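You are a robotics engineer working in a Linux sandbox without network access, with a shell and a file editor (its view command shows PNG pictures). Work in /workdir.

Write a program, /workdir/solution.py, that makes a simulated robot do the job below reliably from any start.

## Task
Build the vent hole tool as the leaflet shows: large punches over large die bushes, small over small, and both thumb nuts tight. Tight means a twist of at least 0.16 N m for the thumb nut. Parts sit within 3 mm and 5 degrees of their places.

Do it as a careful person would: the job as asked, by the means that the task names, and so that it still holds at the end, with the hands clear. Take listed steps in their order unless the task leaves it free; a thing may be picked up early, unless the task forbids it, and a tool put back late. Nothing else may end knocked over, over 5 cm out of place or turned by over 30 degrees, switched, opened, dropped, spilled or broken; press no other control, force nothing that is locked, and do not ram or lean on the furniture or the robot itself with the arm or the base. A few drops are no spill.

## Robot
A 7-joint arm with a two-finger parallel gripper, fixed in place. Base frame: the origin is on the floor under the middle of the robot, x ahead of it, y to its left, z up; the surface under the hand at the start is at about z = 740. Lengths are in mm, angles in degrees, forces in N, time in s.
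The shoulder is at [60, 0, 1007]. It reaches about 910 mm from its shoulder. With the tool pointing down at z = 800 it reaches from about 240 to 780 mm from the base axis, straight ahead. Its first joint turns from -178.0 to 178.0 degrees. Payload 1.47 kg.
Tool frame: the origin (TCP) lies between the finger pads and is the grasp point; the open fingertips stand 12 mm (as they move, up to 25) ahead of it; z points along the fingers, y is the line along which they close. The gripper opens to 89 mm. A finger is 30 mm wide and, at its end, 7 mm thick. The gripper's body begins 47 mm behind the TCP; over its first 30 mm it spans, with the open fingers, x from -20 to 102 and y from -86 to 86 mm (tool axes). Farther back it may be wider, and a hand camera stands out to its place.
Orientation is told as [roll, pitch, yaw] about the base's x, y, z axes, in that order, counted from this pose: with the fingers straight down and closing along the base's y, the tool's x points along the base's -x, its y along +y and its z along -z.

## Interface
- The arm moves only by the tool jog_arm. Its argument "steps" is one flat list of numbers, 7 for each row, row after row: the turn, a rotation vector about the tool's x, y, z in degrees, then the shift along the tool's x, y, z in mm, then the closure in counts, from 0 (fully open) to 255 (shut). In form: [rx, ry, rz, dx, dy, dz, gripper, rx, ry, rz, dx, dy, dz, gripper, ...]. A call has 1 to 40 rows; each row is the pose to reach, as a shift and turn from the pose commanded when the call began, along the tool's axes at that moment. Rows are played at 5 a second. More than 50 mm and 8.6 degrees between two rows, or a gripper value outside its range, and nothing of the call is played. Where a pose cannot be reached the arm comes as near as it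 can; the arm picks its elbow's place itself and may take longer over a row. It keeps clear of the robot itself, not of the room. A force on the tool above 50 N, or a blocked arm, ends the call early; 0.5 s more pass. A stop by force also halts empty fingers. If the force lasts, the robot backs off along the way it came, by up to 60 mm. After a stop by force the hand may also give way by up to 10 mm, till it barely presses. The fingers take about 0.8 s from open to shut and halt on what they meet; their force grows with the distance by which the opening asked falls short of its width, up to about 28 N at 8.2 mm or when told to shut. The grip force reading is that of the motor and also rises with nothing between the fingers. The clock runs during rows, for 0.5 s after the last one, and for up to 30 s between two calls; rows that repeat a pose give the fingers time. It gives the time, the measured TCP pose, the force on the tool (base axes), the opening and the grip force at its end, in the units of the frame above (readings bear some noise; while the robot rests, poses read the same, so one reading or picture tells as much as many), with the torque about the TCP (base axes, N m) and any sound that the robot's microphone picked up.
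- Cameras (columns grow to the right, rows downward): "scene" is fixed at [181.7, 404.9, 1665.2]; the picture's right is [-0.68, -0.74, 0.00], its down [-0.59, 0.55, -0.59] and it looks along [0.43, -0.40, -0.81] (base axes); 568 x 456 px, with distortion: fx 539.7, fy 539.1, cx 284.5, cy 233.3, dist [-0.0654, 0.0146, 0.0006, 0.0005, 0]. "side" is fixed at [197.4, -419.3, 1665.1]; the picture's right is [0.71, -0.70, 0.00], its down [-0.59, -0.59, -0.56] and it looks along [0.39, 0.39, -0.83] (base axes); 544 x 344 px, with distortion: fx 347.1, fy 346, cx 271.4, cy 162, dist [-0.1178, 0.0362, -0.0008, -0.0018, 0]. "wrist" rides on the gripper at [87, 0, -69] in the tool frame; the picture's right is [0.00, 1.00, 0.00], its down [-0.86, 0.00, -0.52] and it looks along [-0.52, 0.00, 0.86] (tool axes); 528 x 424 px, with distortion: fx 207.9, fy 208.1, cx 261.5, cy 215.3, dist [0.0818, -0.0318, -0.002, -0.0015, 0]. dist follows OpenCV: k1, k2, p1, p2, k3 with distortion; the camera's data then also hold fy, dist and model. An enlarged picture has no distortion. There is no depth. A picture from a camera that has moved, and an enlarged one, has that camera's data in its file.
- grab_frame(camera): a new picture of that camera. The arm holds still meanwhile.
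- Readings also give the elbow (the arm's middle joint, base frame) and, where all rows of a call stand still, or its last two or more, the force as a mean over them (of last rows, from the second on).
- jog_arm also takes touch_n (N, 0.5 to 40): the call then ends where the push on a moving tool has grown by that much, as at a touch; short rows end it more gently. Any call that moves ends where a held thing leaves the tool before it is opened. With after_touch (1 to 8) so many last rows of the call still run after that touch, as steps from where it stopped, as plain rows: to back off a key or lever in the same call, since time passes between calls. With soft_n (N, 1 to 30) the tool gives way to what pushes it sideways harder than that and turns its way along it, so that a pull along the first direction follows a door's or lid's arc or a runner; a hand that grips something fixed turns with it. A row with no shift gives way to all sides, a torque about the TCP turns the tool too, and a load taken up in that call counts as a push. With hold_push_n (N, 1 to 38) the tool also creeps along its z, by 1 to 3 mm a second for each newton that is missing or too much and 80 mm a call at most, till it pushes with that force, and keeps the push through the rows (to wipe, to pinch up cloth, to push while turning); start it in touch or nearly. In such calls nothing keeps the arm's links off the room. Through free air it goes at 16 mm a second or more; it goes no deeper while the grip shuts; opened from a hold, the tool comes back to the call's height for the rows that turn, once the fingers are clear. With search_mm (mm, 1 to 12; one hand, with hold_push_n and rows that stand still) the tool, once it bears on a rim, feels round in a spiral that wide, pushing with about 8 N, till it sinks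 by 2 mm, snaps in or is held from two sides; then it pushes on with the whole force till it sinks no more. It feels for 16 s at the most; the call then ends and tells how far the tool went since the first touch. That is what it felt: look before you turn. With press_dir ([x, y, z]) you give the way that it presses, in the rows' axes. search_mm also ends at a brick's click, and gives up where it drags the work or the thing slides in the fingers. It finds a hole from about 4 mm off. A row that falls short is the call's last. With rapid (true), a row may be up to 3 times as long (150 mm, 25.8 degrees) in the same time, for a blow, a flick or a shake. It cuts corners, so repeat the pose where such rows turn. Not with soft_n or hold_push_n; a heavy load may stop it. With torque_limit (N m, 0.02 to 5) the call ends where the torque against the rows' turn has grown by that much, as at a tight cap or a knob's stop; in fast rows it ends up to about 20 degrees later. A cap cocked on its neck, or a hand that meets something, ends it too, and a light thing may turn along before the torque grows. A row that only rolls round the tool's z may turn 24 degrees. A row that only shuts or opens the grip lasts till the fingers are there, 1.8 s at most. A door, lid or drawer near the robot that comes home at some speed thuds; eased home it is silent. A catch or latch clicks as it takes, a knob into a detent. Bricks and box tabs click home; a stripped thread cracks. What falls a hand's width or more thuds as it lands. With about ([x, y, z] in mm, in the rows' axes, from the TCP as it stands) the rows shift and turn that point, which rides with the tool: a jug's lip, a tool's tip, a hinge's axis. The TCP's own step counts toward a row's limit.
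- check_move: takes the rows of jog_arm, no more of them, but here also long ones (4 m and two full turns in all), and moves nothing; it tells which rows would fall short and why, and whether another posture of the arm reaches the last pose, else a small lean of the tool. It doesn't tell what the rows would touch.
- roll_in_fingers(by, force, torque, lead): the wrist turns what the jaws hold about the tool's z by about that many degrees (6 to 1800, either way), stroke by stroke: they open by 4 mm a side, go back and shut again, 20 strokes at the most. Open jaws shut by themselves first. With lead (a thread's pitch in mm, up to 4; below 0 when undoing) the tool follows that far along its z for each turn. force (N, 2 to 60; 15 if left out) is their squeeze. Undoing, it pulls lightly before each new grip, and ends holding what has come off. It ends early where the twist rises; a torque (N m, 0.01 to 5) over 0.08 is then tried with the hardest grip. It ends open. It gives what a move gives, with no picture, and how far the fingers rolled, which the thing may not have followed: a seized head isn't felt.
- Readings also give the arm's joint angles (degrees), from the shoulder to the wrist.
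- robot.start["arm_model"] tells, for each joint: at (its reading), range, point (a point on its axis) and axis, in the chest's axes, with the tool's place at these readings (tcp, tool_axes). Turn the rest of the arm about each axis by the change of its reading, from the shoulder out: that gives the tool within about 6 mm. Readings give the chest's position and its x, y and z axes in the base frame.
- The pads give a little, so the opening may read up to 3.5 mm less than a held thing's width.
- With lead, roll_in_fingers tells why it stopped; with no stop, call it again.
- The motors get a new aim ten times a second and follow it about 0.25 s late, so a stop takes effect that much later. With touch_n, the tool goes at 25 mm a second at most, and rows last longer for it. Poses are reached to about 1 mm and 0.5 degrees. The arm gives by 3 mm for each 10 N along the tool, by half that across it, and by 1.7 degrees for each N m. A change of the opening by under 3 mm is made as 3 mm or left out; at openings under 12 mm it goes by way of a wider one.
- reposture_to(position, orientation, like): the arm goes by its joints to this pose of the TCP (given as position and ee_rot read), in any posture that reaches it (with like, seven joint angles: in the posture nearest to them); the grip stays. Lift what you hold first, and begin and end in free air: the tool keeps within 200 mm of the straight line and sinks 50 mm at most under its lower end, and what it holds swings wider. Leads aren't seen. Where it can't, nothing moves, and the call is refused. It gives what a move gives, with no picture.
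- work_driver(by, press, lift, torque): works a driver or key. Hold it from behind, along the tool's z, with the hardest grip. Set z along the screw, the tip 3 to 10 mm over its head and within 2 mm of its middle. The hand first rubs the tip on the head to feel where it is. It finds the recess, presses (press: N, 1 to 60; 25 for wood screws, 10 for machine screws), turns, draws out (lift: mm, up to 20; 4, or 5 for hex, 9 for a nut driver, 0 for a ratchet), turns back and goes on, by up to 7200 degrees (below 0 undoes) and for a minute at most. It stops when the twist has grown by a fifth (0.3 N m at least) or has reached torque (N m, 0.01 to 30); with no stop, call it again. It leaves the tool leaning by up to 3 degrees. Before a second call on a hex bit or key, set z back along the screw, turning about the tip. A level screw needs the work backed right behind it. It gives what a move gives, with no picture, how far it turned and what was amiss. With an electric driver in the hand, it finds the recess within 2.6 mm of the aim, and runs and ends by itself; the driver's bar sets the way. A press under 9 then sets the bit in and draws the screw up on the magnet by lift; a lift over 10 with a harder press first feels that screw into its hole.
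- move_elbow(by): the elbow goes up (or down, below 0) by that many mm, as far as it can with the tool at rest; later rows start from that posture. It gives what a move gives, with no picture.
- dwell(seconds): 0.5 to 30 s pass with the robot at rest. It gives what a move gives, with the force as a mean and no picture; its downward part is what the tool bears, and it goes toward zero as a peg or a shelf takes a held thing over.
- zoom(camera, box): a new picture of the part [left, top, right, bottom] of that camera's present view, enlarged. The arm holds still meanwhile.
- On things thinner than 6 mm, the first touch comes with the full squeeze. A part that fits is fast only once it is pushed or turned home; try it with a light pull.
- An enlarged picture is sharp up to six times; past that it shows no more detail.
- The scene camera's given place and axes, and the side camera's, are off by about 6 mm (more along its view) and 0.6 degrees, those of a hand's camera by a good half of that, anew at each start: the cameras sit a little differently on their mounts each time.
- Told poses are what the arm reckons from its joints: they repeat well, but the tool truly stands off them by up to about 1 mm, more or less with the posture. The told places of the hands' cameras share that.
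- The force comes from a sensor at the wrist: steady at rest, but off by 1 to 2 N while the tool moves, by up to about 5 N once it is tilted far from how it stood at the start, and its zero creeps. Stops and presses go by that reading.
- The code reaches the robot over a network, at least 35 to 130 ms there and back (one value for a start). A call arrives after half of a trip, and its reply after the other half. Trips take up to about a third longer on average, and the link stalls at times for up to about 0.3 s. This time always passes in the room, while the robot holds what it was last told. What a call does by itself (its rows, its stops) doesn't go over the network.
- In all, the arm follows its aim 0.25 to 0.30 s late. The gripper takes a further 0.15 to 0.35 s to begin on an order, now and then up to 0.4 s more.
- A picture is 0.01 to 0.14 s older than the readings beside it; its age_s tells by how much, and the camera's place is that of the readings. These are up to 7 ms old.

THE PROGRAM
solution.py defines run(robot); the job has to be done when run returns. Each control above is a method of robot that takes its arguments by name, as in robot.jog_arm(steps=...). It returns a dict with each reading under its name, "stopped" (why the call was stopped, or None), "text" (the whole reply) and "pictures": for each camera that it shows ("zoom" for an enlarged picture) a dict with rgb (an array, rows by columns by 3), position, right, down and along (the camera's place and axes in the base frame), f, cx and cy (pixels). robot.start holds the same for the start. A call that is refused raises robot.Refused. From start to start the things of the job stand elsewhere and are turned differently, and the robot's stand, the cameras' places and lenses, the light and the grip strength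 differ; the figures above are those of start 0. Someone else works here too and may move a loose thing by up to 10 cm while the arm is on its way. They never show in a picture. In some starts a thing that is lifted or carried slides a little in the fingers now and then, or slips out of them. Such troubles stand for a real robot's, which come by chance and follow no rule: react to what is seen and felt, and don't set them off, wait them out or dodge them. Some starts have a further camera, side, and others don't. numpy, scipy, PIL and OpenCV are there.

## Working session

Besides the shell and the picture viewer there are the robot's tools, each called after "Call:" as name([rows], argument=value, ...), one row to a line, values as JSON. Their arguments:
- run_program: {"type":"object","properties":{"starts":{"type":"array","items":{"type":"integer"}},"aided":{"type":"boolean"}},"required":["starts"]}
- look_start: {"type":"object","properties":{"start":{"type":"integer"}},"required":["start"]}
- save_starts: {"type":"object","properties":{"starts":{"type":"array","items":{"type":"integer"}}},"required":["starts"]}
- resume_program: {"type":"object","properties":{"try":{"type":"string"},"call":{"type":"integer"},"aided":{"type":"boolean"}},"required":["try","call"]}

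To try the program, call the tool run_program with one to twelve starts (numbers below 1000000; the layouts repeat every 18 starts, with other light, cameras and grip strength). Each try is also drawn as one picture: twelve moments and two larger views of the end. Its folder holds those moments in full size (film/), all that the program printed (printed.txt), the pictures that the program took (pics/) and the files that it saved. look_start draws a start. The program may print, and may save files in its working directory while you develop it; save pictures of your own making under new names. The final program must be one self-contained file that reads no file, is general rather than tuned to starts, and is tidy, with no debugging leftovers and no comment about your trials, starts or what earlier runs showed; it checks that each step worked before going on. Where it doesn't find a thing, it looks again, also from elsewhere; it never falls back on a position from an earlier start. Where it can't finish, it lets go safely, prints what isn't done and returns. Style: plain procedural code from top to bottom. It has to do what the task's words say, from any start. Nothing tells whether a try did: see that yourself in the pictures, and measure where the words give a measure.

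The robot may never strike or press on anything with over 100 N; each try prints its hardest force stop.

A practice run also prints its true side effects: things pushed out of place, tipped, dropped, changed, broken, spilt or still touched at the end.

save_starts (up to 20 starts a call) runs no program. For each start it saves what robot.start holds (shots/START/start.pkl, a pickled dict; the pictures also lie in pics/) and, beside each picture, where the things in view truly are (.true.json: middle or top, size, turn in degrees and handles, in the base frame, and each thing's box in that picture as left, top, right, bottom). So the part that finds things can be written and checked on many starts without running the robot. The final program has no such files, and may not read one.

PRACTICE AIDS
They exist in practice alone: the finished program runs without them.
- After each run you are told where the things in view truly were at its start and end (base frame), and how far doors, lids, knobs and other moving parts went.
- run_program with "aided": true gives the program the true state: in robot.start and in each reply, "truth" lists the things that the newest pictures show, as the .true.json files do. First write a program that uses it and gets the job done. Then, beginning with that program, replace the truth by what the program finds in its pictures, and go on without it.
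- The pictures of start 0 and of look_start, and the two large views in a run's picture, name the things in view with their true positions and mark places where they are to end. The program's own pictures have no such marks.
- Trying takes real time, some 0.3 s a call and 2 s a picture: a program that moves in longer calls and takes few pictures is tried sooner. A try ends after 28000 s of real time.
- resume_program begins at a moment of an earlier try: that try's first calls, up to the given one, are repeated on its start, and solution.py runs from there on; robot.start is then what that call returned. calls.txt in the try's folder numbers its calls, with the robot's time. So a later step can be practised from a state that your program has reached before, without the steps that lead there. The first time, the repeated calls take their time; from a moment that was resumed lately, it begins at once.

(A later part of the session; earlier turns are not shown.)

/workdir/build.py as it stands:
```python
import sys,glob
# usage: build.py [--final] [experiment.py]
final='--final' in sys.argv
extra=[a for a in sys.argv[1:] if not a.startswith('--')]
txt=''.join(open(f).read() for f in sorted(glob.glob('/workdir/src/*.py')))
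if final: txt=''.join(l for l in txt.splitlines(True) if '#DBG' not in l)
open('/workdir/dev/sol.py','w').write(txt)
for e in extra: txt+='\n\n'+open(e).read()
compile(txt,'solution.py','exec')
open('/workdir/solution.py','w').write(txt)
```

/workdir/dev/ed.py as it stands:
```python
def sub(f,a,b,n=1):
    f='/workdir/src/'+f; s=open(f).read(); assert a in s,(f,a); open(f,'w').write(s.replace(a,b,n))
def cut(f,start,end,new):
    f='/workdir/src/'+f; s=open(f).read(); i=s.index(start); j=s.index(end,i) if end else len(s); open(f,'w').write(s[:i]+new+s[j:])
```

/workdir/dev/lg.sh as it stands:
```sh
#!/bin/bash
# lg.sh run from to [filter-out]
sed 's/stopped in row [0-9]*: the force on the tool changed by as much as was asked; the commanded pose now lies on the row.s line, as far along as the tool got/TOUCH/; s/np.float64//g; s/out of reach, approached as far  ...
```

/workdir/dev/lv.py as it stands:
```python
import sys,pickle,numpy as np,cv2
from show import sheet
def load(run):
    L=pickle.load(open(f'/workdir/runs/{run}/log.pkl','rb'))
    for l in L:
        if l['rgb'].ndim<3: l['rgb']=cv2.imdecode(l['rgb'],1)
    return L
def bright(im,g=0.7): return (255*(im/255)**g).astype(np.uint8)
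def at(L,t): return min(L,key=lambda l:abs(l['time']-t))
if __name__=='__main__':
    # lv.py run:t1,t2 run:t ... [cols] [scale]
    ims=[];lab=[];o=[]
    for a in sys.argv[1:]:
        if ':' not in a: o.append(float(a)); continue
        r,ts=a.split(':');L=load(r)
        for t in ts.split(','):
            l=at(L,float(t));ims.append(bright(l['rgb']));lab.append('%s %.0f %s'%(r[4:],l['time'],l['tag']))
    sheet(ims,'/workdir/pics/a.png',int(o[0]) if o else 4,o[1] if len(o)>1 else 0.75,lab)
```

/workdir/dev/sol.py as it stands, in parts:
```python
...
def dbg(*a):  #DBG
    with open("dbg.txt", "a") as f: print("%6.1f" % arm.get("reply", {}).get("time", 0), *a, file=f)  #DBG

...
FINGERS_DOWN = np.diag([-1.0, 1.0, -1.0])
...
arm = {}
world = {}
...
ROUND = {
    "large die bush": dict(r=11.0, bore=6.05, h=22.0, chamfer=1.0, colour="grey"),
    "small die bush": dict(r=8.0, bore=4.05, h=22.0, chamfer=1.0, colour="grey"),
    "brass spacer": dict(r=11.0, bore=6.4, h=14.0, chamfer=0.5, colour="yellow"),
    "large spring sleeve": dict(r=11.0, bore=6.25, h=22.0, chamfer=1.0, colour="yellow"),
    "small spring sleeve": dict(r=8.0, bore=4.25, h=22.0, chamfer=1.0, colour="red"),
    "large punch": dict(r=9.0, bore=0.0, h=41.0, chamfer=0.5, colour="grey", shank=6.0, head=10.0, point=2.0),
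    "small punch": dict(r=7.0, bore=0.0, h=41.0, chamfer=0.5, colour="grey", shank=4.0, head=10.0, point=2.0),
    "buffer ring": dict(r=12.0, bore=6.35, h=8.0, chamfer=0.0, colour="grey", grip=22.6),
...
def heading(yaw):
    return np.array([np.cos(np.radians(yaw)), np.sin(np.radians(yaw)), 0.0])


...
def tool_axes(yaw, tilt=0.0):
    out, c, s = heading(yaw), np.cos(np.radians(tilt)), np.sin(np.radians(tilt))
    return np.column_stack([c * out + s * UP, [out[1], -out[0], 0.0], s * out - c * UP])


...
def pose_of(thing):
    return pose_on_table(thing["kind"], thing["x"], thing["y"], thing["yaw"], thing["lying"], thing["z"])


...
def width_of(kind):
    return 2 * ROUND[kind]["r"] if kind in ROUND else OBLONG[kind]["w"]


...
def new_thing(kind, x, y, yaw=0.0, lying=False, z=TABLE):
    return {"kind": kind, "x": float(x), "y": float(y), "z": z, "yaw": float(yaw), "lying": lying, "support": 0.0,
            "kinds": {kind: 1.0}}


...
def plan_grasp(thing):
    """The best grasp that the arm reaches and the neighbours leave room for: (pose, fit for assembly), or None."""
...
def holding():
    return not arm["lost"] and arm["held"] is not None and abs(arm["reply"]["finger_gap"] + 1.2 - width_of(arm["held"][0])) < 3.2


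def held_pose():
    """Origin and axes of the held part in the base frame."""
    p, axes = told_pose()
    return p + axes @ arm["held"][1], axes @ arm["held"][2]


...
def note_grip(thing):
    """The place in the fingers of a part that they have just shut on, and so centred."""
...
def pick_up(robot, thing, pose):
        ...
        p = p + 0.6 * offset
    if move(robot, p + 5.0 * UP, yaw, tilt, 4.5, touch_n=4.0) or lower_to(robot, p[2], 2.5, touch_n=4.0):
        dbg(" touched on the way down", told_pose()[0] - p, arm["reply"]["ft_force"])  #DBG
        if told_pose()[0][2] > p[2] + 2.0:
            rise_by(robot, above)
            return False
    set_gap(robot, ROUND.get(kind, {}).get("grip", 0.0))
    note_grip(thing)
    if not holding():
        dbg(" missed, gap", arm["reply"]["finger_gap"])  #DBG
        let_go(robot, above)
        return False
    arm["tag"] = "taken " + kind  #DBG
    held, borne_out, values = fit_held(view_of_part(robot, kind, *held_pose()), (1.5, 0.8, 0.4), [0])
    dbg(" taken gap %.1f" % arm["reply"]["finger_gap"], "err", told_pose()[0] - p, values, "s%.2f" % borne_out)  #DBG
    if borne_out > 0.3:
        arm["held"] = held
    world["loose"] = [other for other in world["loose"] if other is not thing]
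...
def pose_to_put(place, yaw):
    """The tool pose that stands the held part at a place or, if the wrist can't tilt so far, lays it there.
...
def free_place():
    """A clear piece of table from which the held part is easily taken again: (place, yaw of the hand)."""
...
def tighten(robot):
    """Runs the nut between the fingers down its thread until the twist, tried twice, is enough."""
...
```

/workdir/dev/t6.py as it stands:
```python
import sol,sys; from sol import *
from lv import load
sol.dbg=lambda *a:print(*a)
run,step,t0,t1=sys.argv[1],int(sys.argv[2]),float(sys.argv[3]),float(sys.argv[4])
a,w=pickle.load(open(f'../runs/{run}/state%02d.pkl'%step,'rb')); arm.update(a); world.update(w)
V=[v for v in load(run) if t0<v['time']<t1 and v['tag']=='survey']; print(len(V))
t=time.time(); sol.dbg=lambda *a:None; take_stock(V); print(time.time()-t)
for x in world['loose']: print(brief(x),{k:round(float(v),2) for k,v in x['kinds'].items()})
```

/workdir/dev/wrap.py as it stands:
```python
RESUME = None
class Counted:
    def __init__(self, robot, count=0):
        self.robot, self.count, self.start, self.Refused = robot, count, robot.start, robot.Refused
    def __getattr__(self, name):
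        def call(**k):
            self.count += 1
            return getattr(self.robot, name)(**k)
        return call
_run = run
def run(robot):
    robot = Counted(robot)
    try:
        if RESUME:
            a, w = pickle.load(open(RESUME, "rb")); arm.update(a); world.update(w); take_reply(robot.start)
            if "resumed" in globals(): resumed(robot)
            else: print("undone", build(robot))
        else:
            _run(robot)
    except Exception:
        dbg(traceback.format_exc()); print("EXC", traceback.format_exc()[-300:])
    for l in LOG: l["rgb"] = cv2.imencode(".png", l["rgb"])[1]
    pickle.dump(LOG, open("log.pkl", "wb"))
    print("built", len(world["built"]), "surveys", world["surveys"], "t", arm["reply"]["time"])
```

```bash
cd /workdir/dev; python3 - <<'E'
from ed import *
sub('70_pick.py','''    return not arm["lost"] and arm["held"] is not None and abs(arm["reply"]["finger_gap"] + 1.2 - width_of(arm["held"][0])) < 3.2''','''    return arm["held"] is not None and not arm["lost"] and arm["reply"]["finger_gap"] > 4.0''')
sub('70_pick.py','''    if not holding():
        dbg(" missed''','''    if abs(arm["reply"]["finger_gap"] + 1.2 - width_of(kind)) > 3.0:
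        dbg(" missed''')
E
cd ..; python3 build.py dev/wrap.py; cd dev; cat > t7.py <<'E'
# dry run of planning with a fake robot
import sol,sys; from sol import *
a,w=pickle.load(open('../runs/010_start4/state12.pkl','rb')); arm.update(a); world.update(w); arm.update(exact=True,lost=False)
sol.dbg=lambda *a:print(*a)
world['loose']=[t for t in world['loose'] if np.hypot(t['x']-467,t['y']-46)>10]
def settle(pose):
    p,yaw,tilt=pose; A=tool_axes(yaw,tilt); arm['aim']=(p,A)
    arm['reply']=dict(arm['reply'],position=list(p),ee_rot=list(Rotation.from_matrix(A@FINGERS_DOWN).as_euler('xyz',degrees=True)))
for kind in ('large punch','small die bush','brass spacer','small punch'):
  for x,y in ((473,50),(760,-160),(380,-300)):
    for yaw in (0,73,180,250):
        th=new_thing(kind,x,y,yaw,True); out=[]; t=time.time()
        for k in range(4):
            g=plan_grasp(th)
            if not g: out.append('NONE'); break
            out.append('tilt%d'%g[0][2]+('F' if g[1] else ''))
            if g[1]: break
            if th['lying'] and 'shank' not in ROUND[kind]: th["yaw"] += 180.0 * (heading(th["yaw"]) @ tool_axes(*g[0][1:])[:, 2] > 0)
            settle(g[0]); note_grip(th)
            pose,th=pose_to_put(*free_place())
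            settle(pose); o,A=held_pose()
            out.append('put(tilt%d drop%.1f dA%.2f %s)'%(pose[2],o[2]-pose_of(th)[0][2],np.linalg.norm(A[:,2]-pose_of(th)[1][:,2]),'L' if th['lying'] else 'U'))
            arm['held']=None
        print(kind,x,y,yaw,*out,'%.1fs'%(time.time()-t))
E
python3 t7.py
```

```text
large punch 473 50 0 tilt0 put(tilt0 drop0.0 dA0.00 L) tilt-34 put(tilt50 drop0.0 dA0.00 U) tilt0F 0.4s
large punch 473 50 73 tilt-34 put(tilt50 drop0.0 dA0.00 U) tilt0F 0.2s
large punch 473 50 180 tilt0 put(tilt0 drop0.0 dA0.00 L) tilt55 put(tilt-29 drop0.0 dA0.00 U) tilt0F 0.6s
large punch 473 50 250 tilt55 put(tilt-29 drop0.0 dA0.00 U) tilt0F 0.1s
large punch 760 -160 0 tilt45 put(tilt44 drop0.0 dA0.00 L) tilt-34 put(tilt50 drop0.0 dA0.00 U) tilt0F 0.5s
large punch 760 -160 73 tilt30 put(tilt29 drop0.0 dA0.00 L) tilt-34 put(tilt50 drop0.0 dA0.00 U) tilt0F 0.5s
large punch 760 -160 180 tilt-34 put(tilt50 drop0.0 dA0.00 U) tilt0F 0.1s
large punch 760 -160 250 tilt0 put(tilt0 drop0.0 dA0.00 L) tilt-34 put(tilt50 drop0.0 dA0.00 U) tilt0F 0.5s
large punch 380 -300 0 tilt55 put(tilt-29 drop0.0 dA0.00 U) tilt0F 0.1s
large punch 380 -300 73 tilt55 put(tilt-29 drop0.0 dA0.00 U) tilt0F 0.1s
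large punch 380 -300 180 tilt55 put(tilt-29 drop0.0 dA0.00 U) tilt0F 0.2s
large punch 380 -300 250 tilt55 put(tilt-29 drop0.0 dA0.00 U) tilt0F 0.1s
small die bush 473 50 0 tilt0 put(tilt0 drop0.0 dA0.00 L) tilt-34 put(tilt55 drop2.4 dA0.00 U) tilt0F 0.4s
small die bush 473 50 73 tilt55 put(tilt-35 drop0.0 dA0.00 U) tilt0F 0.3s
small die bush 473 50 180 tilt0 put(tilt0 drop0.0 dA0.00 L) tilt-34 put(tilt55 drop2.4 dA0.00 U) tilt0F 0.3s
small die bush 473 50 250 tilt55 put(tilt-34 drop0.0 dA0.00 U) tilt0F 0.4s
small die bush 760 -160 0 tilt55 put(tilt-35 drop0.0 dA0.00 U) tilt0F 0.1s
small die bush 760 -160 73 tilt-15 put(tilt-15 drop0.0 dA0.00 L) tilt55 put(tilt-35 drop0.0 dA0.00 U) tilt0F 0.3s
small die bush 760 -160 180 tilt55 put(tilt-35 drop0.0 dA0.00 U) tilt0F 0.2s
small die bush 760 -160 250 tilt0 put(tilt0 drop0.0 dA0.00 L) tilt-34 put(tilt55 drop2.4 dA0.00 U) tilt0F 0.4s
small die bush 380 -300 0 tilt55 put(tilt-35 drop0.0 dA0.00 U) tilt0F 0.1s
small die bush 380 -300 73 tilt55 put(tilt-34 drop0.0 dA0.00 U) tilt0F 0.1s
small die bush 380 -300 180 tilt55 put(tilt-35 drop0.0 dA0.00 U) tilt0F 0.1s
small die bush 380 -300 250 tilt55 put(tilt-34 drop0.0 dA0.00 U) tilt0F 0.1s
brass spacer 473 50 0 tilt0 put(tilt0 drop0.0 dA0.00 L) tilt-34 put(tilt55 drop5.9 dA0.00 U) tilt0F 0.6s
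brass spacer 473 50 73 tilt55 put(tilt-35 drop5.3 dA0.00 U) tilt0F 0.4s
brass spacer 473 50 180 tilt0 put(tilt0 drop0.0 dA0.00 L) tilt-34 put(tilt55 drop5.9 dA0.00 U) tilt0F 0.6s
brass spacer 473 50 250 tilt55 put(tilt-34 drop5.3 dA0.00 U) tilt0F 0.3s
brass spacer 760 -160 0 tilt55 put(tilt-35 drop5.3 dA0.00 U) tilt0F 0.1s
brass spacer 760 -160 73 tilt15 put(tilt15 drop0.0 dA0.00 L) tilt-34 put(tilt55 drop5.9 dA0.00 U) tilt0F 0.4s
brass spacer 760 -160 180 tilt55 put(tilt-35 drop5.3 dA0.00 U) tilt0F 0.1s
brass spacer 760 -160 250 tilt0 put(tilt0 drop0.0 dA0.00 L) tilt-34 put(tilt55 drop5.9 dA0.00 U) tilt0F 0.5s
brass spacer 380 -300 0 tilt55 put(tilt-35 drop5.3 dA0.00 U) tilt0F 0.1s
brass spacer 380 -300 73 tilt55 put(tilt-34 drop5.3 dA0.00 U) tilt0F 0.1s
brass spacer 380 -300 180 tilt55 put(tilt-35 drop5.3 dA0.00 U) tilt0F 0.1s
brass spacer 380 -300 250 tilt55 put(tilt-34 drop5.3 dA0.00 U) tilt0F 0.1s
small punch 473 50 0 tilt0 put(tilt0 drop0.0 dA0.00 L) tilt-34 put(tilt50 drop0.0 dA0.00 U) tilt0F 0.7s
small punch 473 50 73 tilt-34 put(tilt50 drop0.0 dA0.00 U) tilt0F 0.1s
small punch 473 50 180 tilt0 put(tilt0 drop0.0 dA0.00 L) tilt55 put(tilt-29 drop0.0 dA0.00 U) tilt0F 0.6s
small punch 473 50 250 tilt55 put(tilt-29 drop0.0 dA0.00 U) tilt0F 0.1s
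small punch 760 -160 0 tilt45 put(tilt44 drop0.0 dA0.00 L) tilt-34 put(tilt50 drop0.0 dA0.00 U) tilt0F 0.5s
small punch 760 -160 73 tilt30 put(tilt29 drop0.0 dA0.00 L) tilt-34 put(tilt50 drop0.0 dA0.00 U) tilt0F 0.5s
small punch 760 -160 180 tilt-34 put(tilt50 drop0.0 dA0.00 U) tilt0F 0.2s
small punch 760 -160 250 tilt0 put(tilt0 drop0.0 dA0.00 L) tilt-34 put(tilt50 drop0.0 dA0.00 U) tilt0F 0.5s
small punch 380 -300 0 tilt55 put(tilt-29 drop0.0 dA0.00 U) tilt0F 0.2s
small punch 380 -300 73 tilt55 put(tilt-29 drop0.0 dA0.00 U) tilt0F 0.1s
small punch 380 -300 180 tilt55 put(tilt-29 drop0.0 dA0.00 U) tilt0F 0.1s
small punch 380 -300 250 tilt55 put(tilt-29 drop0.0 dA0.00 U) tilt0F 0.1s
```

Call:
run_program(starts=[6,9,11,12,13,14,16,17,18,22,26,33])

```text
start 6: the program ran to its end; ended at 379 s after 267 calls; force stops 1, the hardest at 50 N; side effects: none; picture: runs/013_start6/film.png
truly, at the start (base frame, mm): large die bush middle [415.0, 306.0, 751.0], turned 28.0 degrees; large spring sleeve middle [762.0, -235.0, 751.0], turned -3.0 degrees; large punch middle [501.0, -272.0, 760.0], turned -67.0 degrees; small die bush middle [485.0, 541.0, 751.0], turned -63.0 degrees; small spring sleeve middle [630.0, 148.0, 751.0], turned 73.0 degrees; small punch middle [541.0, -171.0, 760.0], turned 0.0 degrees; large die bush middle [505.0, 208.0, 751.0], turned -155.0 degrees; large spring sleeve middle [605.0, -93.0, 751.0], turned -137.0 degrees; large punch middle [546.0, -342.0, 760.0], turned -125.0 degrees; small die bush middle [549.0, 278.0, 751.0], turned -157.0 degrees; small spring sleeve middle [553.0, -86.0, 751.0], turned -160.0 degrees; small punch middle [801.0, -280.0, 760.0], turned 144.0 degrees; punch guide middle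 [574.0, 425.0, 746.0], turned -78.0 degrees; striker bar middle [733.0, 442.0, 745.0], turned -81.0 degrees; brass spacer middle [627.0, -33.0, 747.0], turned 18.0 degrees; buffer ring middle [491.0, -58.0, 744.0], turned -93.0 degrees
truly, at the end (base frame, mm): large die bush middle [415.0, 306.0, 751.0], turned 28.0 degrees; large spring sleeve middle [762.0, -235.0, 751.0], turned -3.0 degrees; large punch middle [501.0, -272.0, 760.0], turned -67.0 degrees; small die bush middle [560.0, 116.0, 761.0], turned 162.0 degrees; small spring sleeve middle [630.0, 148.0, 751.0], turned 73.0 degrees; small punch middle [541.0, -171.0, 760.0], turned 0.0 degrees; large die bush middle [560.0, 84.0, 761.0], turned -83.0 degrees; large spring sleeve middle [605.0, -93.0, 751.0], turned -137.0 degrees; large punch middle [546.0, -342.0, 760.0], turned -125.0 degrees; small die bush middle [560.0, 50.0, 761.0], turned -97.0 degrees; small spring sleeve middle [553.0, -86.0, 751.0], turned -160.0 degrees; small punch middle [801.0, -280.0, 760.0], turned 144.0 degrees; punch guide middle [574.0, 425.0, 746.0], turned -78.0 degrees; striker bar middle [733.0, 442.0, 745.0], turned -81.0 degrees; brass spacer middle [627.0, -33.0, 747.0], turned 18.0 degrees; buffer ring middle [491.0, -58.0, 744.0], turned -93.0 degrees
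Not done: small die bush, large die bush, brass spacer, brass spacer, punch guide, small spring sleeve, large spring sleeve, small spring sleeve, large spring sleeve, small punch, large punch, small punch, large punch, striker bar, buffer ring, buffer ring, thumb nut, thumb nut
built 2 surveys 8 t 379.0

start 9: the program ran to its end; ended at 1163 s after 589 calls; force stops 0; side effects: none; picture: runs/013_start9/film.png
truly, at the start (base frame, mm): large die bush middle [594.0, 20.0, 751.0], turned -65.0 degrees; large spring sleeve middle [627.0, 157.0, 751.0], turned 114.0 degrees; large punch middle [388.0, -253.0, 760.0], turned -167.0 degrees; small die bush middle [405.0, 264.0, 751.0], turned -145.0 degrees; small spring sleeve middle [794.0, -118.0, 751.0], turned -132.0 degrees; small punch middle [489.0, -270.0, 760.0], turned -117.0 degrees; large die bush middle [426.0, 580.0, 751.0], turned 149.0 degrees; large spring sleeve middle [556.0, 62.0, 751.0], turned 90.0 degrees; large punch middle [677.0, 194.0, 760.0], turned 149.0 degrees; small die bush middle [484.0, 421.0, 751.0], turned -146.0 degrees; small spring sleeve middle [524.0, -71.0, 751.0], turned 64.0 degrees; small punch middle [515.0, 59.0, 760.0], turned -167.0 degrees; punch guide middle [589.0, 553.0, 746.0], turned -76.0 degrees; striker bar middle [725.0, 462.0, 745.0], turned -76.0 degrees; brass spacer middle [438.0, 196.0, 747.0], turned -11.0 degrees; buffer ring middle [808.0, -72.0, 744.0], turned 41.0 degrees
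truly, at the end (base frame, mm): large die bush middle [560.0, 184.0, 761.0], turned -1.0 degrees; large spring sleeve middle [560.0, 184.0, 796.0], turned 174.0 degrees; large punch middle [560.0, 184.0, 796.0], turned -69.0 degrees; small die bush middle [560.0, 216.0, 761.0], turned 88.0 degrees; small spring sleeve middle [560.0, 150.0, 796.0], turned -56.0 degrees; small punch middle [560.0, 150.0, 796.0], turned -32.0 degrees; large die bush middle [560.0, 250.0, 761.0], turned 1.0 degrees; large spring sleeve middle [560.0, 250.0, 796.0], turned 90.0 degrees; large punch middle [561.0, 250.0, 796.0], turned 72.0 degrees; small die bush middle [560.0, 150.0, 761.0], turned -101.0 degrees; small spring sleeve middle [560.0, 216.0, 796.0], turned 162.0 degrees; small punch middle [560.0, 216.0, 796.0], turned -108.0 degrees; punch guide middle [560.0, 200.0, 782.0], turned -90.0 degrees; striker bar middle [560.0, 200.0, 822.0], turned 90.0 degrees; brass spacer middle [560.0, 284.0, 769.0], turned -2.0 degrees; buffer ring middle [560.0, 116.0, 831.0], turned 50.0 degrees
built 20 surveys 3 t 1162.7

start 11: the program ran to its end; ended at 702 s after 519 calls; force stops 0; side effects: none; picture: runs/013_start11/film.png
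truly, at the start (base frame, mm): large die bush middle [500.0, 378.0, 751.0], turned 171.0 degrees; large spring sleeve middle [710.0, -1.0, 751.0], turned 164.0 degrees; large punch middle [519.0, -112.0, 760.0], turned 99.0 degrees; small die bush middle [554.0, 28.0, 751.0], turned 157.0 degrees; small spring sleeve middle [741.0, -55.0, 751.0], turned 160.0 degrees; small punch middle [805.0, -163.0, 760.0], turned 20.0 degrees; large die bush middle [762.0, 171.0, 751.0], turned 129.0 degrees; large spring sleeve middle [785.0, -53.0, 751.0], turned 10.0 degrees; large punch middle [565.0, -375.0, 760.0], turned -164.0 degrees; small die bush middle [638.0, 168.0, 751.0], turned -65.0 degrees; small spring sleeve middle [616.0, -101.0, 751.0], turned -57.0 degrees; small punch middle [709.0, 46.0, 760.0], turned 98.0 degrees; punch guide middle [576.0, 432.0, 746.0], turned 86.0 degrees; striker bar middle [799.0, 397.0, 745.0], turned -75.0 degrees; brass spacer middle [601.0, 242.0, 747.0], turned 95.0 degrees; buffer ring middle [664.0, 57.0, 744.0], turned 154.0 degrees
truly, at the end (base frame, mm): large die bush middle [610.0, 34.0, 761.0], turned -170.0 degrees; large spring sleeve middle [610.0, 34.0, 796.0], turned -128.0 degrees; large punch middle [610.0, 100.0, 796.0], turned 52.0 degrees; small die bush middle [611.0, 66.0, 761.0], turned 86.0 degrees; small spring sleeve middle [610.0, 66.0, 796.0], turned 74.0 degrees; small punch middle [610.0, 0.0, 796.0], turned 93.0 degrees; large die bush middle [610.0, 99.0, 761.0], turned 31.0 degrees; large spring sleeve middle [610.0, 100.0, 796.0], turned -53.0 degrees; large punch middle [610.0, 34.0, 796.0], turned 180.0 degrees; small spring sleeve middle [610.0, 0.0, 796.0], turned 81.0 degrees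; small punch middle [610.0, 66.0, 796.0], turned 161.0 degrees; punch guide middle [610.0, 50.0, 782.0], turned -90.0 degrees; striker bar middle [799.0, 397.0, 745.0], turned -75.0 degrees; brass spacer middle [610.0, -34.0, 769.0], turned 76.0 degrees; buffer ring middle [706.0, 45.0, 744.0], turned 148.0 degrees; brass spacer middle [610.0, 134.0, 769.0], turned 111.0 degrees
Not done: striker bar, buffer ring, buffer ring, thumb nut, thumb nut
built 15 surveys 2 t 702.2

start 12: the program ran to its end; ended at 1066 s after 492 calls; force stops 0; side effects: none; picture: runs/013_start12/film.png
truly, at the start (base frame, mm): large die bush middle [541.0, 176.0, 751.0], turned 179.0 degrees; large spring sleeve middle [498.0, -384.0, 751.0], turned 92.0 degrees; large punch middle [649.0, -121.0, 760.0], turned 112.0 degrees; small die bush middle [710.0, 28.0, 751.0], turned 78.0 degrees; small spring sleeve middle [599.0, -499.0, 751.0], turned -107.0 degrees; small punch middle [461.0, -307.0, 760.0], turned -166.0 degrees; large die bush middle [416.0, 135.0, 751.0], turned 118.0 degrees; large spring sleeve middle [757.0, -358.0, 751.0], turned -17.0 degrees; large punch middle [790.0, -246.0, 760.0], turned -178.0 degrees; small die bush middle [442.0, 44.0, 751.0], turned -11.0 degrees; small spring sleeve middle [545.0, -194.0, 751.0], turned 131.0 degrees; small punch middle [755.0, -72.0, 760.0], turned 179.0 degrees; punch guide middle [634.0, 308.0, 746.0], turned -91.0 degrees; striker bar middle [709.0, 315.0, 745.0], turned -81.0 degrees; brass spacer middle [506.0, 340.0, 747.0], turned -39.0 degrees; buffer ring middle [446.0, -79.0, 744.0], turned -70.0 degrees
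truly, at the end (base frame, mm): large die bush middle [560.0, -16.0, 761.0], turned 91.0 degrees; large spring sleeve middle [559.0, -15.0, 796.0], turned 70.0 degrees; large punch middle [560.0, -16.0, 796.0], turned 64.0 degrees; small die bush middle [560.0, -50.0, 761.0], turned 162.0 degrees; small spring sleeve middle [560.0, 16.0, 796.0], turned 25.0 degrees; small punch middle [559.0, -50.0, 796.0], turned 179.0 degrees; large die bush middle [560.0, 50.0, 761.0], turned 12.0 degrees; large spring sleeve middle [560.0, 50.0, 796.0], turned -57.0 degrees; large punch middle [560.0, 50.0, 796.0], turned 141.0 degrees; small die bush middle [560.0, 16.0, 761.0], turned -100.0 degrees; small spring sleeve middle [560.0, -50.0, 796.0], turned -140.0 degrees; small punch middle [560.0, 16.0, 796.0], turned -71.0 degrees; punch guide middle [560.0, 0.0, 782.0], turned -90.0 degrees; striker bar middle [560.0, 0.0, 822.0], turned -90.0 degrees; brass spacer middle [560.0, -84.0, 769.0], turned -79.0 degrees; buffer ring middle [560.0, 84.0, 831.0], turned -28.0 degrees
built 20 surveys 1 t 1066.4

start 13: the program ran to its end; ended at 676 s after 457 calls; force stops 0; side effects: none; picture: runs/013_start13/film.png
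truly, at the start (base frame, mm): large die bush middle [676.0, -79.0, 751.0], turned -72.0 degrees; large spring sleeve middle [755.0, -175.0, 751.0], turned -20.0 degrees; large punch middle [621.0, 36.0, 760.0], turned 58.0 degrees; small die bush middle [366.0, -3.0, 751.0], turned -134.0 degrees; small spring sleeve middle [560.0, -196.0, 751.0], turned -136.0 degrees; small punch middle [646.0, -432.0, 760.0], turned -132.0 degrees; large die bush middle [539.0, 364.0, 751.0], turned 40.0 degrees; large spring sleeve middle [418.0, -343.0, 751.0], turned 77.0 degrees; large punch middle [386.0, -288.0, 760.0], turned -166.0 degrees; small die bush middle [505.0, 101.0, 751.0], turned -33.0 degrees; small spring sleeve middle [485.0, -213.0, 751.0], turned 33.0 degrees; small punch middle [493.0, -141.0, 760.0], turned 9.0 degrees; punch guide middle [453.0, 330.0, 746.0], turned -86.0 degrees; striker bar middle [659.0, 173.0, 745.0], turned -100.0 degrees; brass spacer middle [753.0, 147.0, 747.0], turned -25.0 degrees; buffer ring middle [668.0, 21.0, 744.0], turned -133.0 degrees
truly, at the end (base frame, mm): large die bush middle [561.0, -16.0, 761.0], turned -124.0 degrees; large spring sleeve middle [560.0, 50.0, 796.0], turned -43.0 degrees; large punch middle [621.0, 36.0, 760.0], turned 58.0 degrees; small die bush middle [561.0, -50.0, 761.0], turned -51.0 degrees; small spring sleeve middle [560.0, -50.0, 796.0], turned -54.0 degrees; small punch middle [564.0, -152.0, 746.0], turned 144.0 degrees; large die bush middle [560.0, 50.0, 761.0], turned -88.0 degrees; large spring sleeve middle [560.0, -16.0, 796.0], turned 53.0 degrees; large punch middle [560.0, -16.0, 796.0], turned 175.0 degrees; small die bush middle [560.0, 16.0, 761.0], turned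 -125.0 degrees; small spring sleeve middle [560.0, 16.0, 796.0], turned 149.0 degrees; small punch middle [560.0, -50.0, 796.0], turned 87.0 degrees; punch guide middle [560.0, 0.0, 782.0], turned -90.0 degrees; striker bar middle [659.0, 173.0, 745.0], turned -100.0 degrees; brass spacer middle [560.0, 84.0, 769.0], turned -63.0 degrees; buffer ring middle [668.0, 21.0, 744.0], turned -133.0 degrees
Not done: small punch, large punch, striker bar, buffer ring, buffer ring, thumb nut, thumb nut
built 13 surveys 7 t 675.8

start 14: the program ran to its end; ended at 989 s after 483 calls; force stops 0; side effects: none; picture: runs/013_start14/film.png
truly, at the start (base frame, mm): large die bush middle [634.0, 79.0, 751.0], turned -4.0 degrees; large spring sleeve middle [457.0, -12.0, 751.0], turned 105.0 degrees; large punch middle [662.0, 120.0, 760.0], turned -93.0 degrees; small die bush middle [631.0, 322.0, 751.0], turned -180.0 degrees; small spring sleeve middle [612.0, 170.0, 751.0], turned 125.0 degrees; small punch middle [728.0, 93.0, 760.0], turned 33.0 degrees; large die bush middle [538.0, 366.0, 751.0], turned 5.0 degrees; large spring sleeve middle [586.0, -257.0, 751.0], turned -135.0 degrees; large punch middle [787.0, -182.0, 760.0], turned 79.0 degrees; small die bush middle [551.0, 423.0, 751.0], turned -87.0 degrees; small spring sleeve middle [633.0, 37.0, 751.0], turned 44.0 degrees; small punch middle [543.0, -171.0, 760.0], turned -163.0 degrees; punch guide middle [697.0, 520.0, 746.0], turned 46.0 degrees; striker bar middle [808.0, 370.0, 745.0], turned -171.0 degrees; brass spacer middle [486.0, -83.0, 747.0], turned 143.0 degrees; buffer ring middle [490.0, 249.0, 744.0], turned 175.0 degrees
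truly, at the end (base frame, mm): large die bush middle [560.0, 84.0, 761.0], turned 55.0 degrees; large spring sleeve middle [560.0, 150.0, 796.0], turned 36.0 degrees; large punch middle [560.0, 83.0, 796.0], turned -44.0 degrees; small die bush middle [560.0, 50.0, 761.0], turned -120.0 degrees; small spring sleeve middle [560.0, 49.0, 796.0], turned 175.0 degrees; small punch middle [560.0, 116.0, 796.0], turned 99.0 degrees; large die bush middle [561.0, 150.0, 761.0], turned -123.0 degrees; large spring sleeve middle [560.0, 84.0, 796.0], turned -33.0 degrees; large punch middle [560.0, 150.0, 796.0], turned 33.0 degrees; small die bush middle [560.0, 117.0, 761.0], turned 142.0 degrees; small spring sleeve middle [560.0, 115.0, 796.0], turned 129.0 degrees; small punch middle [560.0, 49.0, 796.0], turned -84.0 degrees; punch guide middle [560.0, 100.0, 782.0], turned -90.0 degrees; striker bar middle [560.0, 100.0, 822.0], turned -90.0 degrees; brass spacer middle [560.0, 184.0, 769.0], turned 172.0 degrees; buffer ring middle [560.0, 184.0, 831.0], turned 168.0 degrees
built 20 surveys 2 t 988.5

start 16: the program ran to its end; ended at 1014 s after 484 calls; force stops 0; side effects: none; picture: runs/013_start16/film.png
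truly, at the start (base frame, mm): large die bush middle [758.0, 79.0, 751.0], turned 161.0 degrees; large spring sleeve middle [454.0, -464.0, 751.0], turned 11.0 degrees; large punch middle [795.0, -79.0, 760.0], turned -16.0 degrees; small die bush middle [728.0, 157.0, 751.0], turned 127.0 degrees; small spring sleeve middle [539.0, -213.0, 751.0], turned -140.0 degrees; small punch middle [544.0, 89.0, 760.0], turned 89.0 degrees; large die bush middle [489.0, 364.0, 751.0], turned -35.0 degrees; large spring sleeve middle [615.0, -214.0, 751.0], turned -168.0 degrees; large punch middle [645.0, -287.0, 760.0], turned -162.0 degrees; small die bush middle [694.0, 81.0, 751.0], turned -169.0 degrees; small spring sleeve middle [674.0, -48.0, 751.0], turned 116.0 degrees; small punch middle [431.0, -115.0, 760.0], turned 28.0 degrees; punch guide middle [662.0, 269.0, 746.0], turned -86.0 degrees; striker bar middle [805.0, 332.0, 745.0], turned 49.0 degrees; brass spacer middle [572.0, 278.0, 747.0], turned 133.0 degrees; buffer ring middle [533.0, 161.0, 744.0], turned 72.0 degrees
truly, at the end (base frame, mm): large die bush middle [610.0, 50.0, 761.0], turned 64.0 degrees; large spring sleeve middle [610.0, 50.0, 796.0], turned -8.0 degrees; large punch middle [610.0, 50.0, 796.0], turned -69.0 degrees; small die bush middle [610.0, -50.0, 761.0], turned -157.0 degrees; small spring sleeve middle [610.0, -51.0, 796.0], turned -48.0 degrees; large die bush middle [610.0, -16.0, 761.0], turned -141.0 degrees; large spring sleeve middle [610.0, -16.0, 796.0], turned 146.0 degrees; large punch middle [610.0, -16.0, 796.0], turned 165.0 degrees; small die bush middle [611.0, 16.0, 761.0], turned 92.0 degrees; small spring sleeve middle [610.0, 16.0, 796.0], turned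 23.0 degrees; small punch middle [610.0, 16.0, 796.0], turned -22.0 degrees; punch guide middle [610.0, 0.0, 782.0], turned -90.0 degrees; striker bar middle [610.0, 0.0, 822.0], turned 90.0 degrees; buffer ring middle [610.0, -84.0, 831.0], turned 45.0 degrees; brass spacer middle [610.0, 84.0, 769.0], turned -172.0 degrees; buffer ring middle [610.0, 84.0, 831.0], turned -173.0 degrees
built 20 surveys 2 t 1014.2

start 17: the program ran to its end; ended at 768 s after 581 calls; force stops 0; side effects: none; picture: runs/013_start17/film.png
truly, at the start (base frame, mm): large die bush middle [699.0, 176.0, 751.0], turned -119.0 degrees; large spring sleeve middle [728.0, 87.0, 751.0], turned 116.0 degrees; large punch middle [602.0, 59.0, 760.0], turned 4.0 degrees; small die bush middle [542.0, 336.0, 751.0], turned -4.0 degrees; small spring sleeve middle [756.0, -152.0, 751.0], turned 105.0 degrees; small punch middle [655.0, -370.0, 760.0], turned -93.0 degrees; large die bush middle [565.0, 426.0, 751.0], turned 25.0 degrees; large spring sleeve middle [506.0, -24.0, 751.0], turned -165.0 degrees; large punch middle [775.0, -318.0, 760.0], turned 96.0 degrees; small die bush middle [376.0, 230.0, 751.0], turned 3.0 degrees; small spring sleeve middle [614.0, 133.0, 751.0], turned 76.0 degrees; small punch middle [699.0, 30.0, 760.0], turned 23.0 degrees; punch guide middle [531.0, 562.0, 746.0], turned -133.0 degrees; striker bar middle [738.0, 509.0, 745.0], turned 102.0 degrees; brass spacer middle [602.0, 329.0, 747.0], turned -168.0 degrees; buffer ring middle [723.0, 337.0, 744.0], turned -99.0 degrees
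truly, at the end (base frame, mm): large die bush middle [560.0, 84.0, 761.0], turned 139.0 degrees; large spring sleeve middle [560.0, 150.0, 796.0], turned -3.0 degrees; large punch middle [560.0, 150.0, 796.0], turned -54.0 degrees; small die bush middle [561.0, 50.0, 761.0], turned 52.0 degrees; small spring sleeve middle [560.0, 116.0, 796.0], turned -153.0 degrees; small punch middle [560.0, 50.0, 796.0], turned -1.0 degrees; large die bush middle [560.0, 150.0, 761.0], turned -105.0 degrees; large spring sleeve middle [560.0, 84.0, 796.0], turned -102.0 degrees; large punch middle [560.0, 84.0, 796.0], turned -180.0 degrees; small die bush middle [560.0, 116.0, 761.0], turned -161.0 degrees; small spring sleeve middle [560.0, 50.0, 796.0], turned 131.0 degrees; small punch middle [560.0, 116.0, 796.0], turned 96.0 degrees; punch guide middle [560.0, 100.0, 782.0], turned -90.0 degrees; striker bar middle [738.0, 509.0, 745.0], turned 102.0 degrees; brass spacer middle [560.0, 16.0, 769.0], turned 150.0 degrees; buffer ring middle [658.0, 292.0, 744.0], turned -102.0 degrees
Not done: striker bar, buffer ring, buffer ring, thumb nut, thumb nut
built 15 surveys 4 t 768.2

start 18: the program ran to its end; ended at 1072 s after 485 calls; force stops 0; side effects: none; picture: runs/013_start18/film.png
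truly, at the start (base frame, mm): large die bush middle [786.0, 241.0, 751.0], turned 44.0 degrees; large spring sleeve middle [774.0, -383.0, 751.0], turned 3.0 degrees; large punch middle [821.0, -256.0, 760.0], turned 44.0 degrees; small die bush middle [632.0, 170.0, 751.0], turned -53.0 degrees; small spring sleeve middle [673.0, -30.0, 751.0], turned -71.0 degrees; small punch middle [775.0, 17.0, 760.0], turned -143.0 degrees; large die bush middle [691.0, 165.0, 751.0], turned -173.0 degrees; large spring sleeve middle [480.0, -144.0, 751.0], turned 90.0 degrees; large punch middle [670.0, -294.0, 760.0], turned -79.0 degrees; small die bush middle [496.0, 174.0, 751.0], turned -178.0 degrees; small spring sleeve middle [520.0, -239.0, 751.0], turned 44.0 degrees; small punch middle [510.0, -421.0, 760.0], turned 151.0 degrees; punch guide middle [639.0, 308.0, 746.0], turned -90.0 degrees; striker bar middle [726.0, 326.0, 745.0], turned -84.0 degrees; brass spacer middle [790.0, 110.0, 747.0], turned 129.0 degrees; buffer ring middle [696.0, -119.0, 744.0], turned -151.0 degrees
truly, at the end (base frame, mm): large die bush middle [610.0, 99.0, 761.0], turned -64.0 degrees; large spring sleeve middle [610.0, 99.0, 796.0], turned -41.0 degrees; large punch middle [611.0, 34.0, 796.0], turned 122.0 degrees; small spring sleeve middle [611.0, 0.0, 796.0], turned 150.0 degrees; small punch middle [610.0, 66.0, 796.0], turned 149.0 degrees; large die bush middle [610.0, 34.0, 761.0], turned -119.0 degrees; large spring sleeve middle [611.0, 34.0, 796.0], turned 177.0 degrees; large punch middle [610.0, 99.0, 796.0], turned -113.0 degrees; small die bush middle [610.0, 65.0, 761.0], turned 71.0 degrees; small spring sleeve middle [610.0, 66.0, 796.0], turned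 162.0 degrees; small punch middle [610.0, 0.0, 796.0], turned -106.0 degrees; punch guide middle [610.0, 50.0, 782.0], turned -90.0 degrees; striker bar middle [610.0, 49.0, 822.0], turned 90.0 degrees; brass spacer middle [610.0, -34.0, 769.0], turned 110.0 degrees; buffer ring middle [610.0, -34.0, 831.0], turned -153.0 degrees; brass spacer middle [610.0, 134.0, 769.0], turned -53.0 degrees
built 20 surveys 1 t 1072.1

start 22: the program ran to its end; ended at 955 s after 420 calls; force stops 0; side effects: none; picture: runs/013_start22/film.png
truly, at the start (base frame, mm): large die bush middle [637.0, -12.0, 751.0], turned -79.0 degrees; large spring sleeve middle [574.0, -178.0, 751.0], turned -166.0 degrees; large punch middle [466.0, 46.0, 760.0], turned -124.0 degrees; small die bush middle [488.0, 193.0, 751.0], turned -179.0 degrees; small spring sleeve middle [698.0, 60.0, 751.0], turned -19.0 degrees; small punch middle [666.0, -219.0, 760.0], turned 23.0 degrees; large die bush middle [617.0, 305.0, 751.0], turned 74.0 degrees; large spring sleeve middle [503.0, -160.0, 751.0], turned -149.0 degrees; large punch middle [745.0, -52.0, 760.0], turned 168.0 degrees; small die bush middle [447.0, 186.0, 751.0], turned -10.0 degrees; small spring sleeve middle [508.0, -281.0, 751.0], turned -95.0 degrees; small punch middle [747.0, -176.0, 760.0], turned -87.0 degrees; punch guide middle [641.0, 158.0, 746.0], turned -96.0 degrees; striker bar middle [356.0, 197.0, 745.0], turned 87.0 degrees; brass spacer middle [744.0, 109.0, 747.0], turned -9.0 degrees; buffer ring middle [725.0, 165.0, 744.0], turned -169.0 degrees
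truly, at the end (base frame, mm): large die bush middle [561.0, 50.0, 761.0], turned -165.0 degrees; large spring sleeve middle [560.0, -16.0, 796.0], turned -80.0 degrees; large punch middle [560.0, -16.0, 796.0], turned 170.0 degrees; small die bush middle [560.0, -50.0, 761.0], turned -113.0 degrees; small spring sleeve middle [560.0, -50.0, 796.0], turned 43.0 degrees; small punch middle [560.0, 16.0, 796.0], turned -25.0 degrees; large die bush middle [560.0, -16.0, 761.0], turned -22.0 degrees; large spring sleeve middle [560.0, 50.0, 796.0], turned 163.0 degrees; large punch middle [560.0, 50.0, 796.0], turned 142.0 degrees; small die bush middle [560.0, 16.0, 761.0], turned -118.0 degrees; small spring sleeve middle [560.0, 16.0, 796.0], turned -154.0 degrees; small punch middle [560.0, -50.0, 796.0], turned -102.0 degrees; punch guide middle [560.0, 0.0, 782.0], turned -90.0 degrees; striker bar middle [560.0, 0.0, 822.0], turned 90.0 degrees; brass spacer middle [560.0, -84.0, 769.0], turned -64.0 degrees; buffer ring middle [560.0, -84.0, 831.0], turned 155.0 degrees
built 20 surveys 1 t 955.3

start 26: the program ran to its end; ended at 985 s after 475 calls; force stops 0; side effects: none; picture: runs/013_start26/film.png
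truly, at the start (base frame, mm): large die bush middle [507.0, 307.0, 751.0], turned 175.0 degrees; large spring sleeve middle [443.0, 152.0, 751.0], turned -40.0 degrees; large punch middle [635.0, 306.0, 760.0], turned -151.0 degrees; small die bush middle [645.0, 398.0, 751.0], turned 178.0 degrees; small spring sleeve middle [631.0, 196.0, 751.0], turned -150.0 degrees; small punch middle [687.0, 308.0, 760.0], turned 40.0 degrees; large die bush middle [725.0, 547.0, 751.0], turned -171.0 degrees; large spring sleeve middle [770.0, 40.0, 751.0], turned 20.0 degrees; large punch middle [729.0, -24.0, 760.0], turned -102.0 degrees; small die bush middle [528.0, 732.0, 751.0], turned -155.0 degrees; small spring sleeve middle [495.0, 33.0, 751.0], turned -30.0 degrees; small punch middle [536.0, 8.0, 760.0], turned -117.0 degrees; punch guide middle [456.0, 534.0, 746.0], turned -102.0 degrees; striker bar middle [602.0, 605.0, 745.0], turned -90.0 degrees; brass spacer middle [616.0, 116.0, 747.0], turned 14.0 degrees; buffer ring middle [658.0, 239.0, 744.0], turned -73.0 degrees
truly, at the end (base frame, mm): large die bush middle [560.0, 284.0, 761.0], turned -100.0 degrees; large spring sleeve middle [560.0, 284.0, 796.0], turned 5.0 degrees; large punch middle [561.0, 350.0, 796.0], turned 120.0 degrees; small die bush middle [560.0, 250.0, 761.0], turned -126.0 degrees; small spring sleeve middle [560.0, 250.0, 796.0], turned -94.0 degrees; small punch middle [561.0, 316.0, 796.0], turned 81.0 degrees; large die bush middle [560.0, 350.0, 761.0], turned 57.0 degrees; large spring sleeve middle [560.0, 350.0, 796.0], turned -59.0 degrees; large punch middle [561.0, 284.0, 796.0], turned -40.0 degrees; small die bush middle [560.0, 316.0, 761.0], turned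 64.0 degrees; small spring sleeve middle [560.0, 316.0, 796.0], turned 55.0 degrees; small punch middle [560.0, 250.0, 796.0], turned -66.0 degrees; punch guide middle [560.0, 300.0, 782.0], turned -90.0 degrees; striker bar middle [560.0, 300.0, 822.0], turned -90.0 degrees; brass spacer middle [560.0, 216.0, 769.0], turned 22.0 degrees; buffer ring middle [560.0, 216.0, 831.0], turned -81.0 degrees
built 20 surveys 2 t 984.5

start 33: the program ran to its end; ended at 411 s after 301 calls; force stops 0; side effects: none; picture: runs/013_start33/film.png
truly, at the start (base frame, mm): large die bush middle [639.0, 13.0, 751.0], turned -172.0 degrees; large spring sleeve middle [615.0, -116.0, 751.0], turned -17.0 degrees; large punch middle [678.0, -50.0, 760.0], turned 172.0 degrees; small die bush middle [565.0, 340.0, 751.0], turned -25.0 degrees; small spring sleeve middle [704.0, -123.0, 751.0], turned -115.0 degrees; small punch middle [461.0, -19.0, 760.0], turned -150.0 degrees; large die bush middle [720.0, 121.0, 751.0], turned 131.0 degrees; large spring sleeve middle [530.0, -119.0, 751.0], turned -72.0 degrees; large punch middle [531.0, -357.0, 760.0], turned 21.0 degrees; small die bush middle [654.0, 315.0, 751.0], turned 71.0 degrees; small spring sleeve middle [809.0, -307.0, 751.0], turned 8.0 degrees; small punch middle [628.0, -395.0, 760.0], turned 122.0 degrees; punch guide middle [428.0, 197.0, 746.0], turned 157.0 degrees; striker bar middle [606.0, 470.0, 745.0], turned -62.0 degrees; brass spacer middle [867.0, 306.0, 747.0], turned -114.0 degrees; buffer ring middle [649.0, 219.0, 744.0], turned -25.0 degrees
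truly, at the end (base frame, mm): large die bush middle [560.0, -16.0, 761.0], turned 118.0 degrees; large spring sleeve middle [615.0, -116.0, 751.0], turned -17.0 degrees; large punch middle [678.0, -50.0, 760.0], turned 172.0 degrees; small die bush middle [560.0, 16.0, 761.0], turned -149.0 degrees; small spring sleeve middle [704.0, -123.0, 751.0], turned -115.0 degrees; small punch middle [461.0, -19.0, 760.0], turned -150.0 degrees; large die bush middle [731.0, 171.0, 750.0], turned -45.0 degrees; large spring sleeve middle [530.0, -119.0, 751.0], turned -72.0 degrees; large punch middle [531.0, -357.0, 760.0], turned 21.0 degrees; small die bush middle [560.0, -50.0, 761.0], turned 132.0 degrees; small spring sleeve middle [809.0, -307.0, 751.0], turned 8.0 degrees; small punch middle [628.0, -395.0, 760.0], turned 122.0 degrees; punch guide middle [428.0, 197.0, 746.0], turned 157.0 degrees; striker bar middle [606.0, 470.0, 745.0], turned -62.0 degrees; brass spacer middle [867.0, 306.0, 747.0], turned -114.0 degrees; buffer ring middle [649.0, 219.0, 744.0], turned -25.0 degrees
Not done: large die bush, brass spacer, brass spacer, punch guide, small spring sleeve, large spring sleeve, small spring sleeve, large spring sleeve, small punch, large punch, small punch, large punch, striker bar, buffer ring, buffer ring, thumb nut, thumb nut
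built 3 surveys 9 t 410.8
```

```bash
cd /workdir; echo 6; W=190 dev/lg.sh 013_start6 100 260 "oblong\|leaflet \[\|stock" | head -40; echo 33;  W=190 dev/lg.sh 013_start33 130 330 "oblong\|leaflet \[\|stock" | head -40
```

```text
6
 104.0  held [-0.01] s0.90 [-0.31 -0.34 -0.  ] s0.90 gap 20.8
 105.4   lined up [0.16 0.19 3.  ] yaw -30 0.0 j3 17
 108.9   down 0 [ 0.46 -0.11 -0.2 ] [-0.4, -0.1, 0.5]
 112.4  seated None [ 0.74 -0.3   0.  ] s0.77
 112.4 STEP 2 small die bush call 72
 117.5  look small die bush 485.9,540.1,740.0 y0.0 s0.72 -> ['small die bush 486.3,540.1,740.0 y0.0 s0.82', 'small punch 488.2,541.4,740.0 y0.0 s0.70']
 119.5  hover room 6.0 cost 0.0 turn 0 tilt 0 slide 0 z 14.0 True [-0.27  0.73  0.  ] yaw 0.0 s0.78
 123.8  taken gap 15.6 err [-0.22 -0.3  -0.11] [0.09] s0.86
 132.5    stop: stopped in row 30: the held thing left the tool; the commanded pose is now the measured one [-0.77  0.26  0.2 ] [-0.2, -0.2, 0.0]
 134.2    stop: stopped in row 6: the force on the tool passed its limit at 50 N (the readings are from after the stop); the commanded pose is now the measured one [ 237.48 -349.36 -212.6 ] 
 134.2    travel short 2.900301319561473 905.0 (array([529.5, 148.2, 852.4]), (-64.90973699389173), (3.7016247059428977)) (array([ 434.42,  401.51, 1065.  ]), (47.0), 21.0)
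 171.8  look small die bush 550.3,726.0,740.0 y0.3 LYING s0.51 -> ['small die bush 557.7,731.6,740.0 y-0.2 LYING s0.16', 'small die bush 554.2,715.6,740.0 y180.0 LYING s0.14']
 209.3  look small die bush 545.6,726.9,740.0 y179.5 LYING s0.47 -> ['small die bush 547.9,731.4,740.0 y179.9 LYING s0.15', 'small die bush 552.1,731.4,740.0 y359.9 LYING s0.15']
 242.5  look large die bush 416.0,305.4,740.0 y0.0 s0.57 -> ['large die bush 415.7,305.5,740.0 y0.0 s0.79', 'buffer ring 414.4,304.7,740.0 y0.0 s0.58']
33
 136.7  look large die bush 639.2,12.9,740.0 y0.0 s0.89 -> ['large die bush 639.4,13.0,740.0 y0.0 s0.74', 'large punch 641.6,13.1,740.0 y0.0 s0.73']
 138.7  hover room 6.0 cost 0.0 turn 0 tilt 0 slide 0 z 14.0 True [ 0.11 -0.12  0.  ] yaw 0.0 s0.73
 142.7  taken gap 21.7 err [ 0.29 -0.06  0.22] [0.23] s0.85
 147.6  held [-0.02] s0.84 [-0.61 -0.66 -0.14] s0.86 gap 21.7
 149.0   lined up [-0.11 -0.11  3.  ] yaw -158 0.0 j3 -28
 152.5   down 0 [ 0.49 -0.01  0.1 ] [-0.6, -0.2, 0.4]
 156.5  seated None [0.4  0.08 0.  ] s0.76
 156.5 STEP 2 small die bush call 107
 162.3  look small die bush 565.1,339.4,740.0 y0.0 s0.84 -> ['small die bush 565.3,340.0,740.0 y0.0 s0.80', 'small punch 567.5,341.1,740.0 y0.0 s0.72']
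 164.2  hover room 6.0 cost 0.0 turn 0 tilt 0 slide 0 z 14.0 True [0.08 0.23 0.  ] yaw 0.0 s0.71
 168.4  taken gap 16.0 err [ 0.3  -0.2   0.09] [0.27] s0.82
 176.4  held [-0.01] s0.84 [-0.65 -0.67 -0.08] s0.86 gap 16.0
 177.8   lined up [-0.27 -0.12  2.8 ] yaw -180 0.0 j3 -27
 181.1   down 0 [ 0.3  -0.02  0.  ] [-0.6, -0.6, 0.7]
 184.6  seated None [-0.1  -0.18  0.  ] s0.75
 184.6 STEP 3 large die bush call 125
 189.2  look large die bush 730.9,170.1,740.0 y45.4 LYING s0.44 -> ['large die bush 731.0,171.4,740.0 y44.9 LYING s0.30', 'large die bush 731.0,171.4,740.0 y224.9 LYING s0.30']
 252.8  look large die bush 717.5,631.5,740.0 y90.8 LYING s0.43 -> ['large die bush 712.8,634.3,740.0 y269.3 LYING s0.44', 'large die bush 712.8,634.3,740.0 y89.3 LYING s0.44']
```

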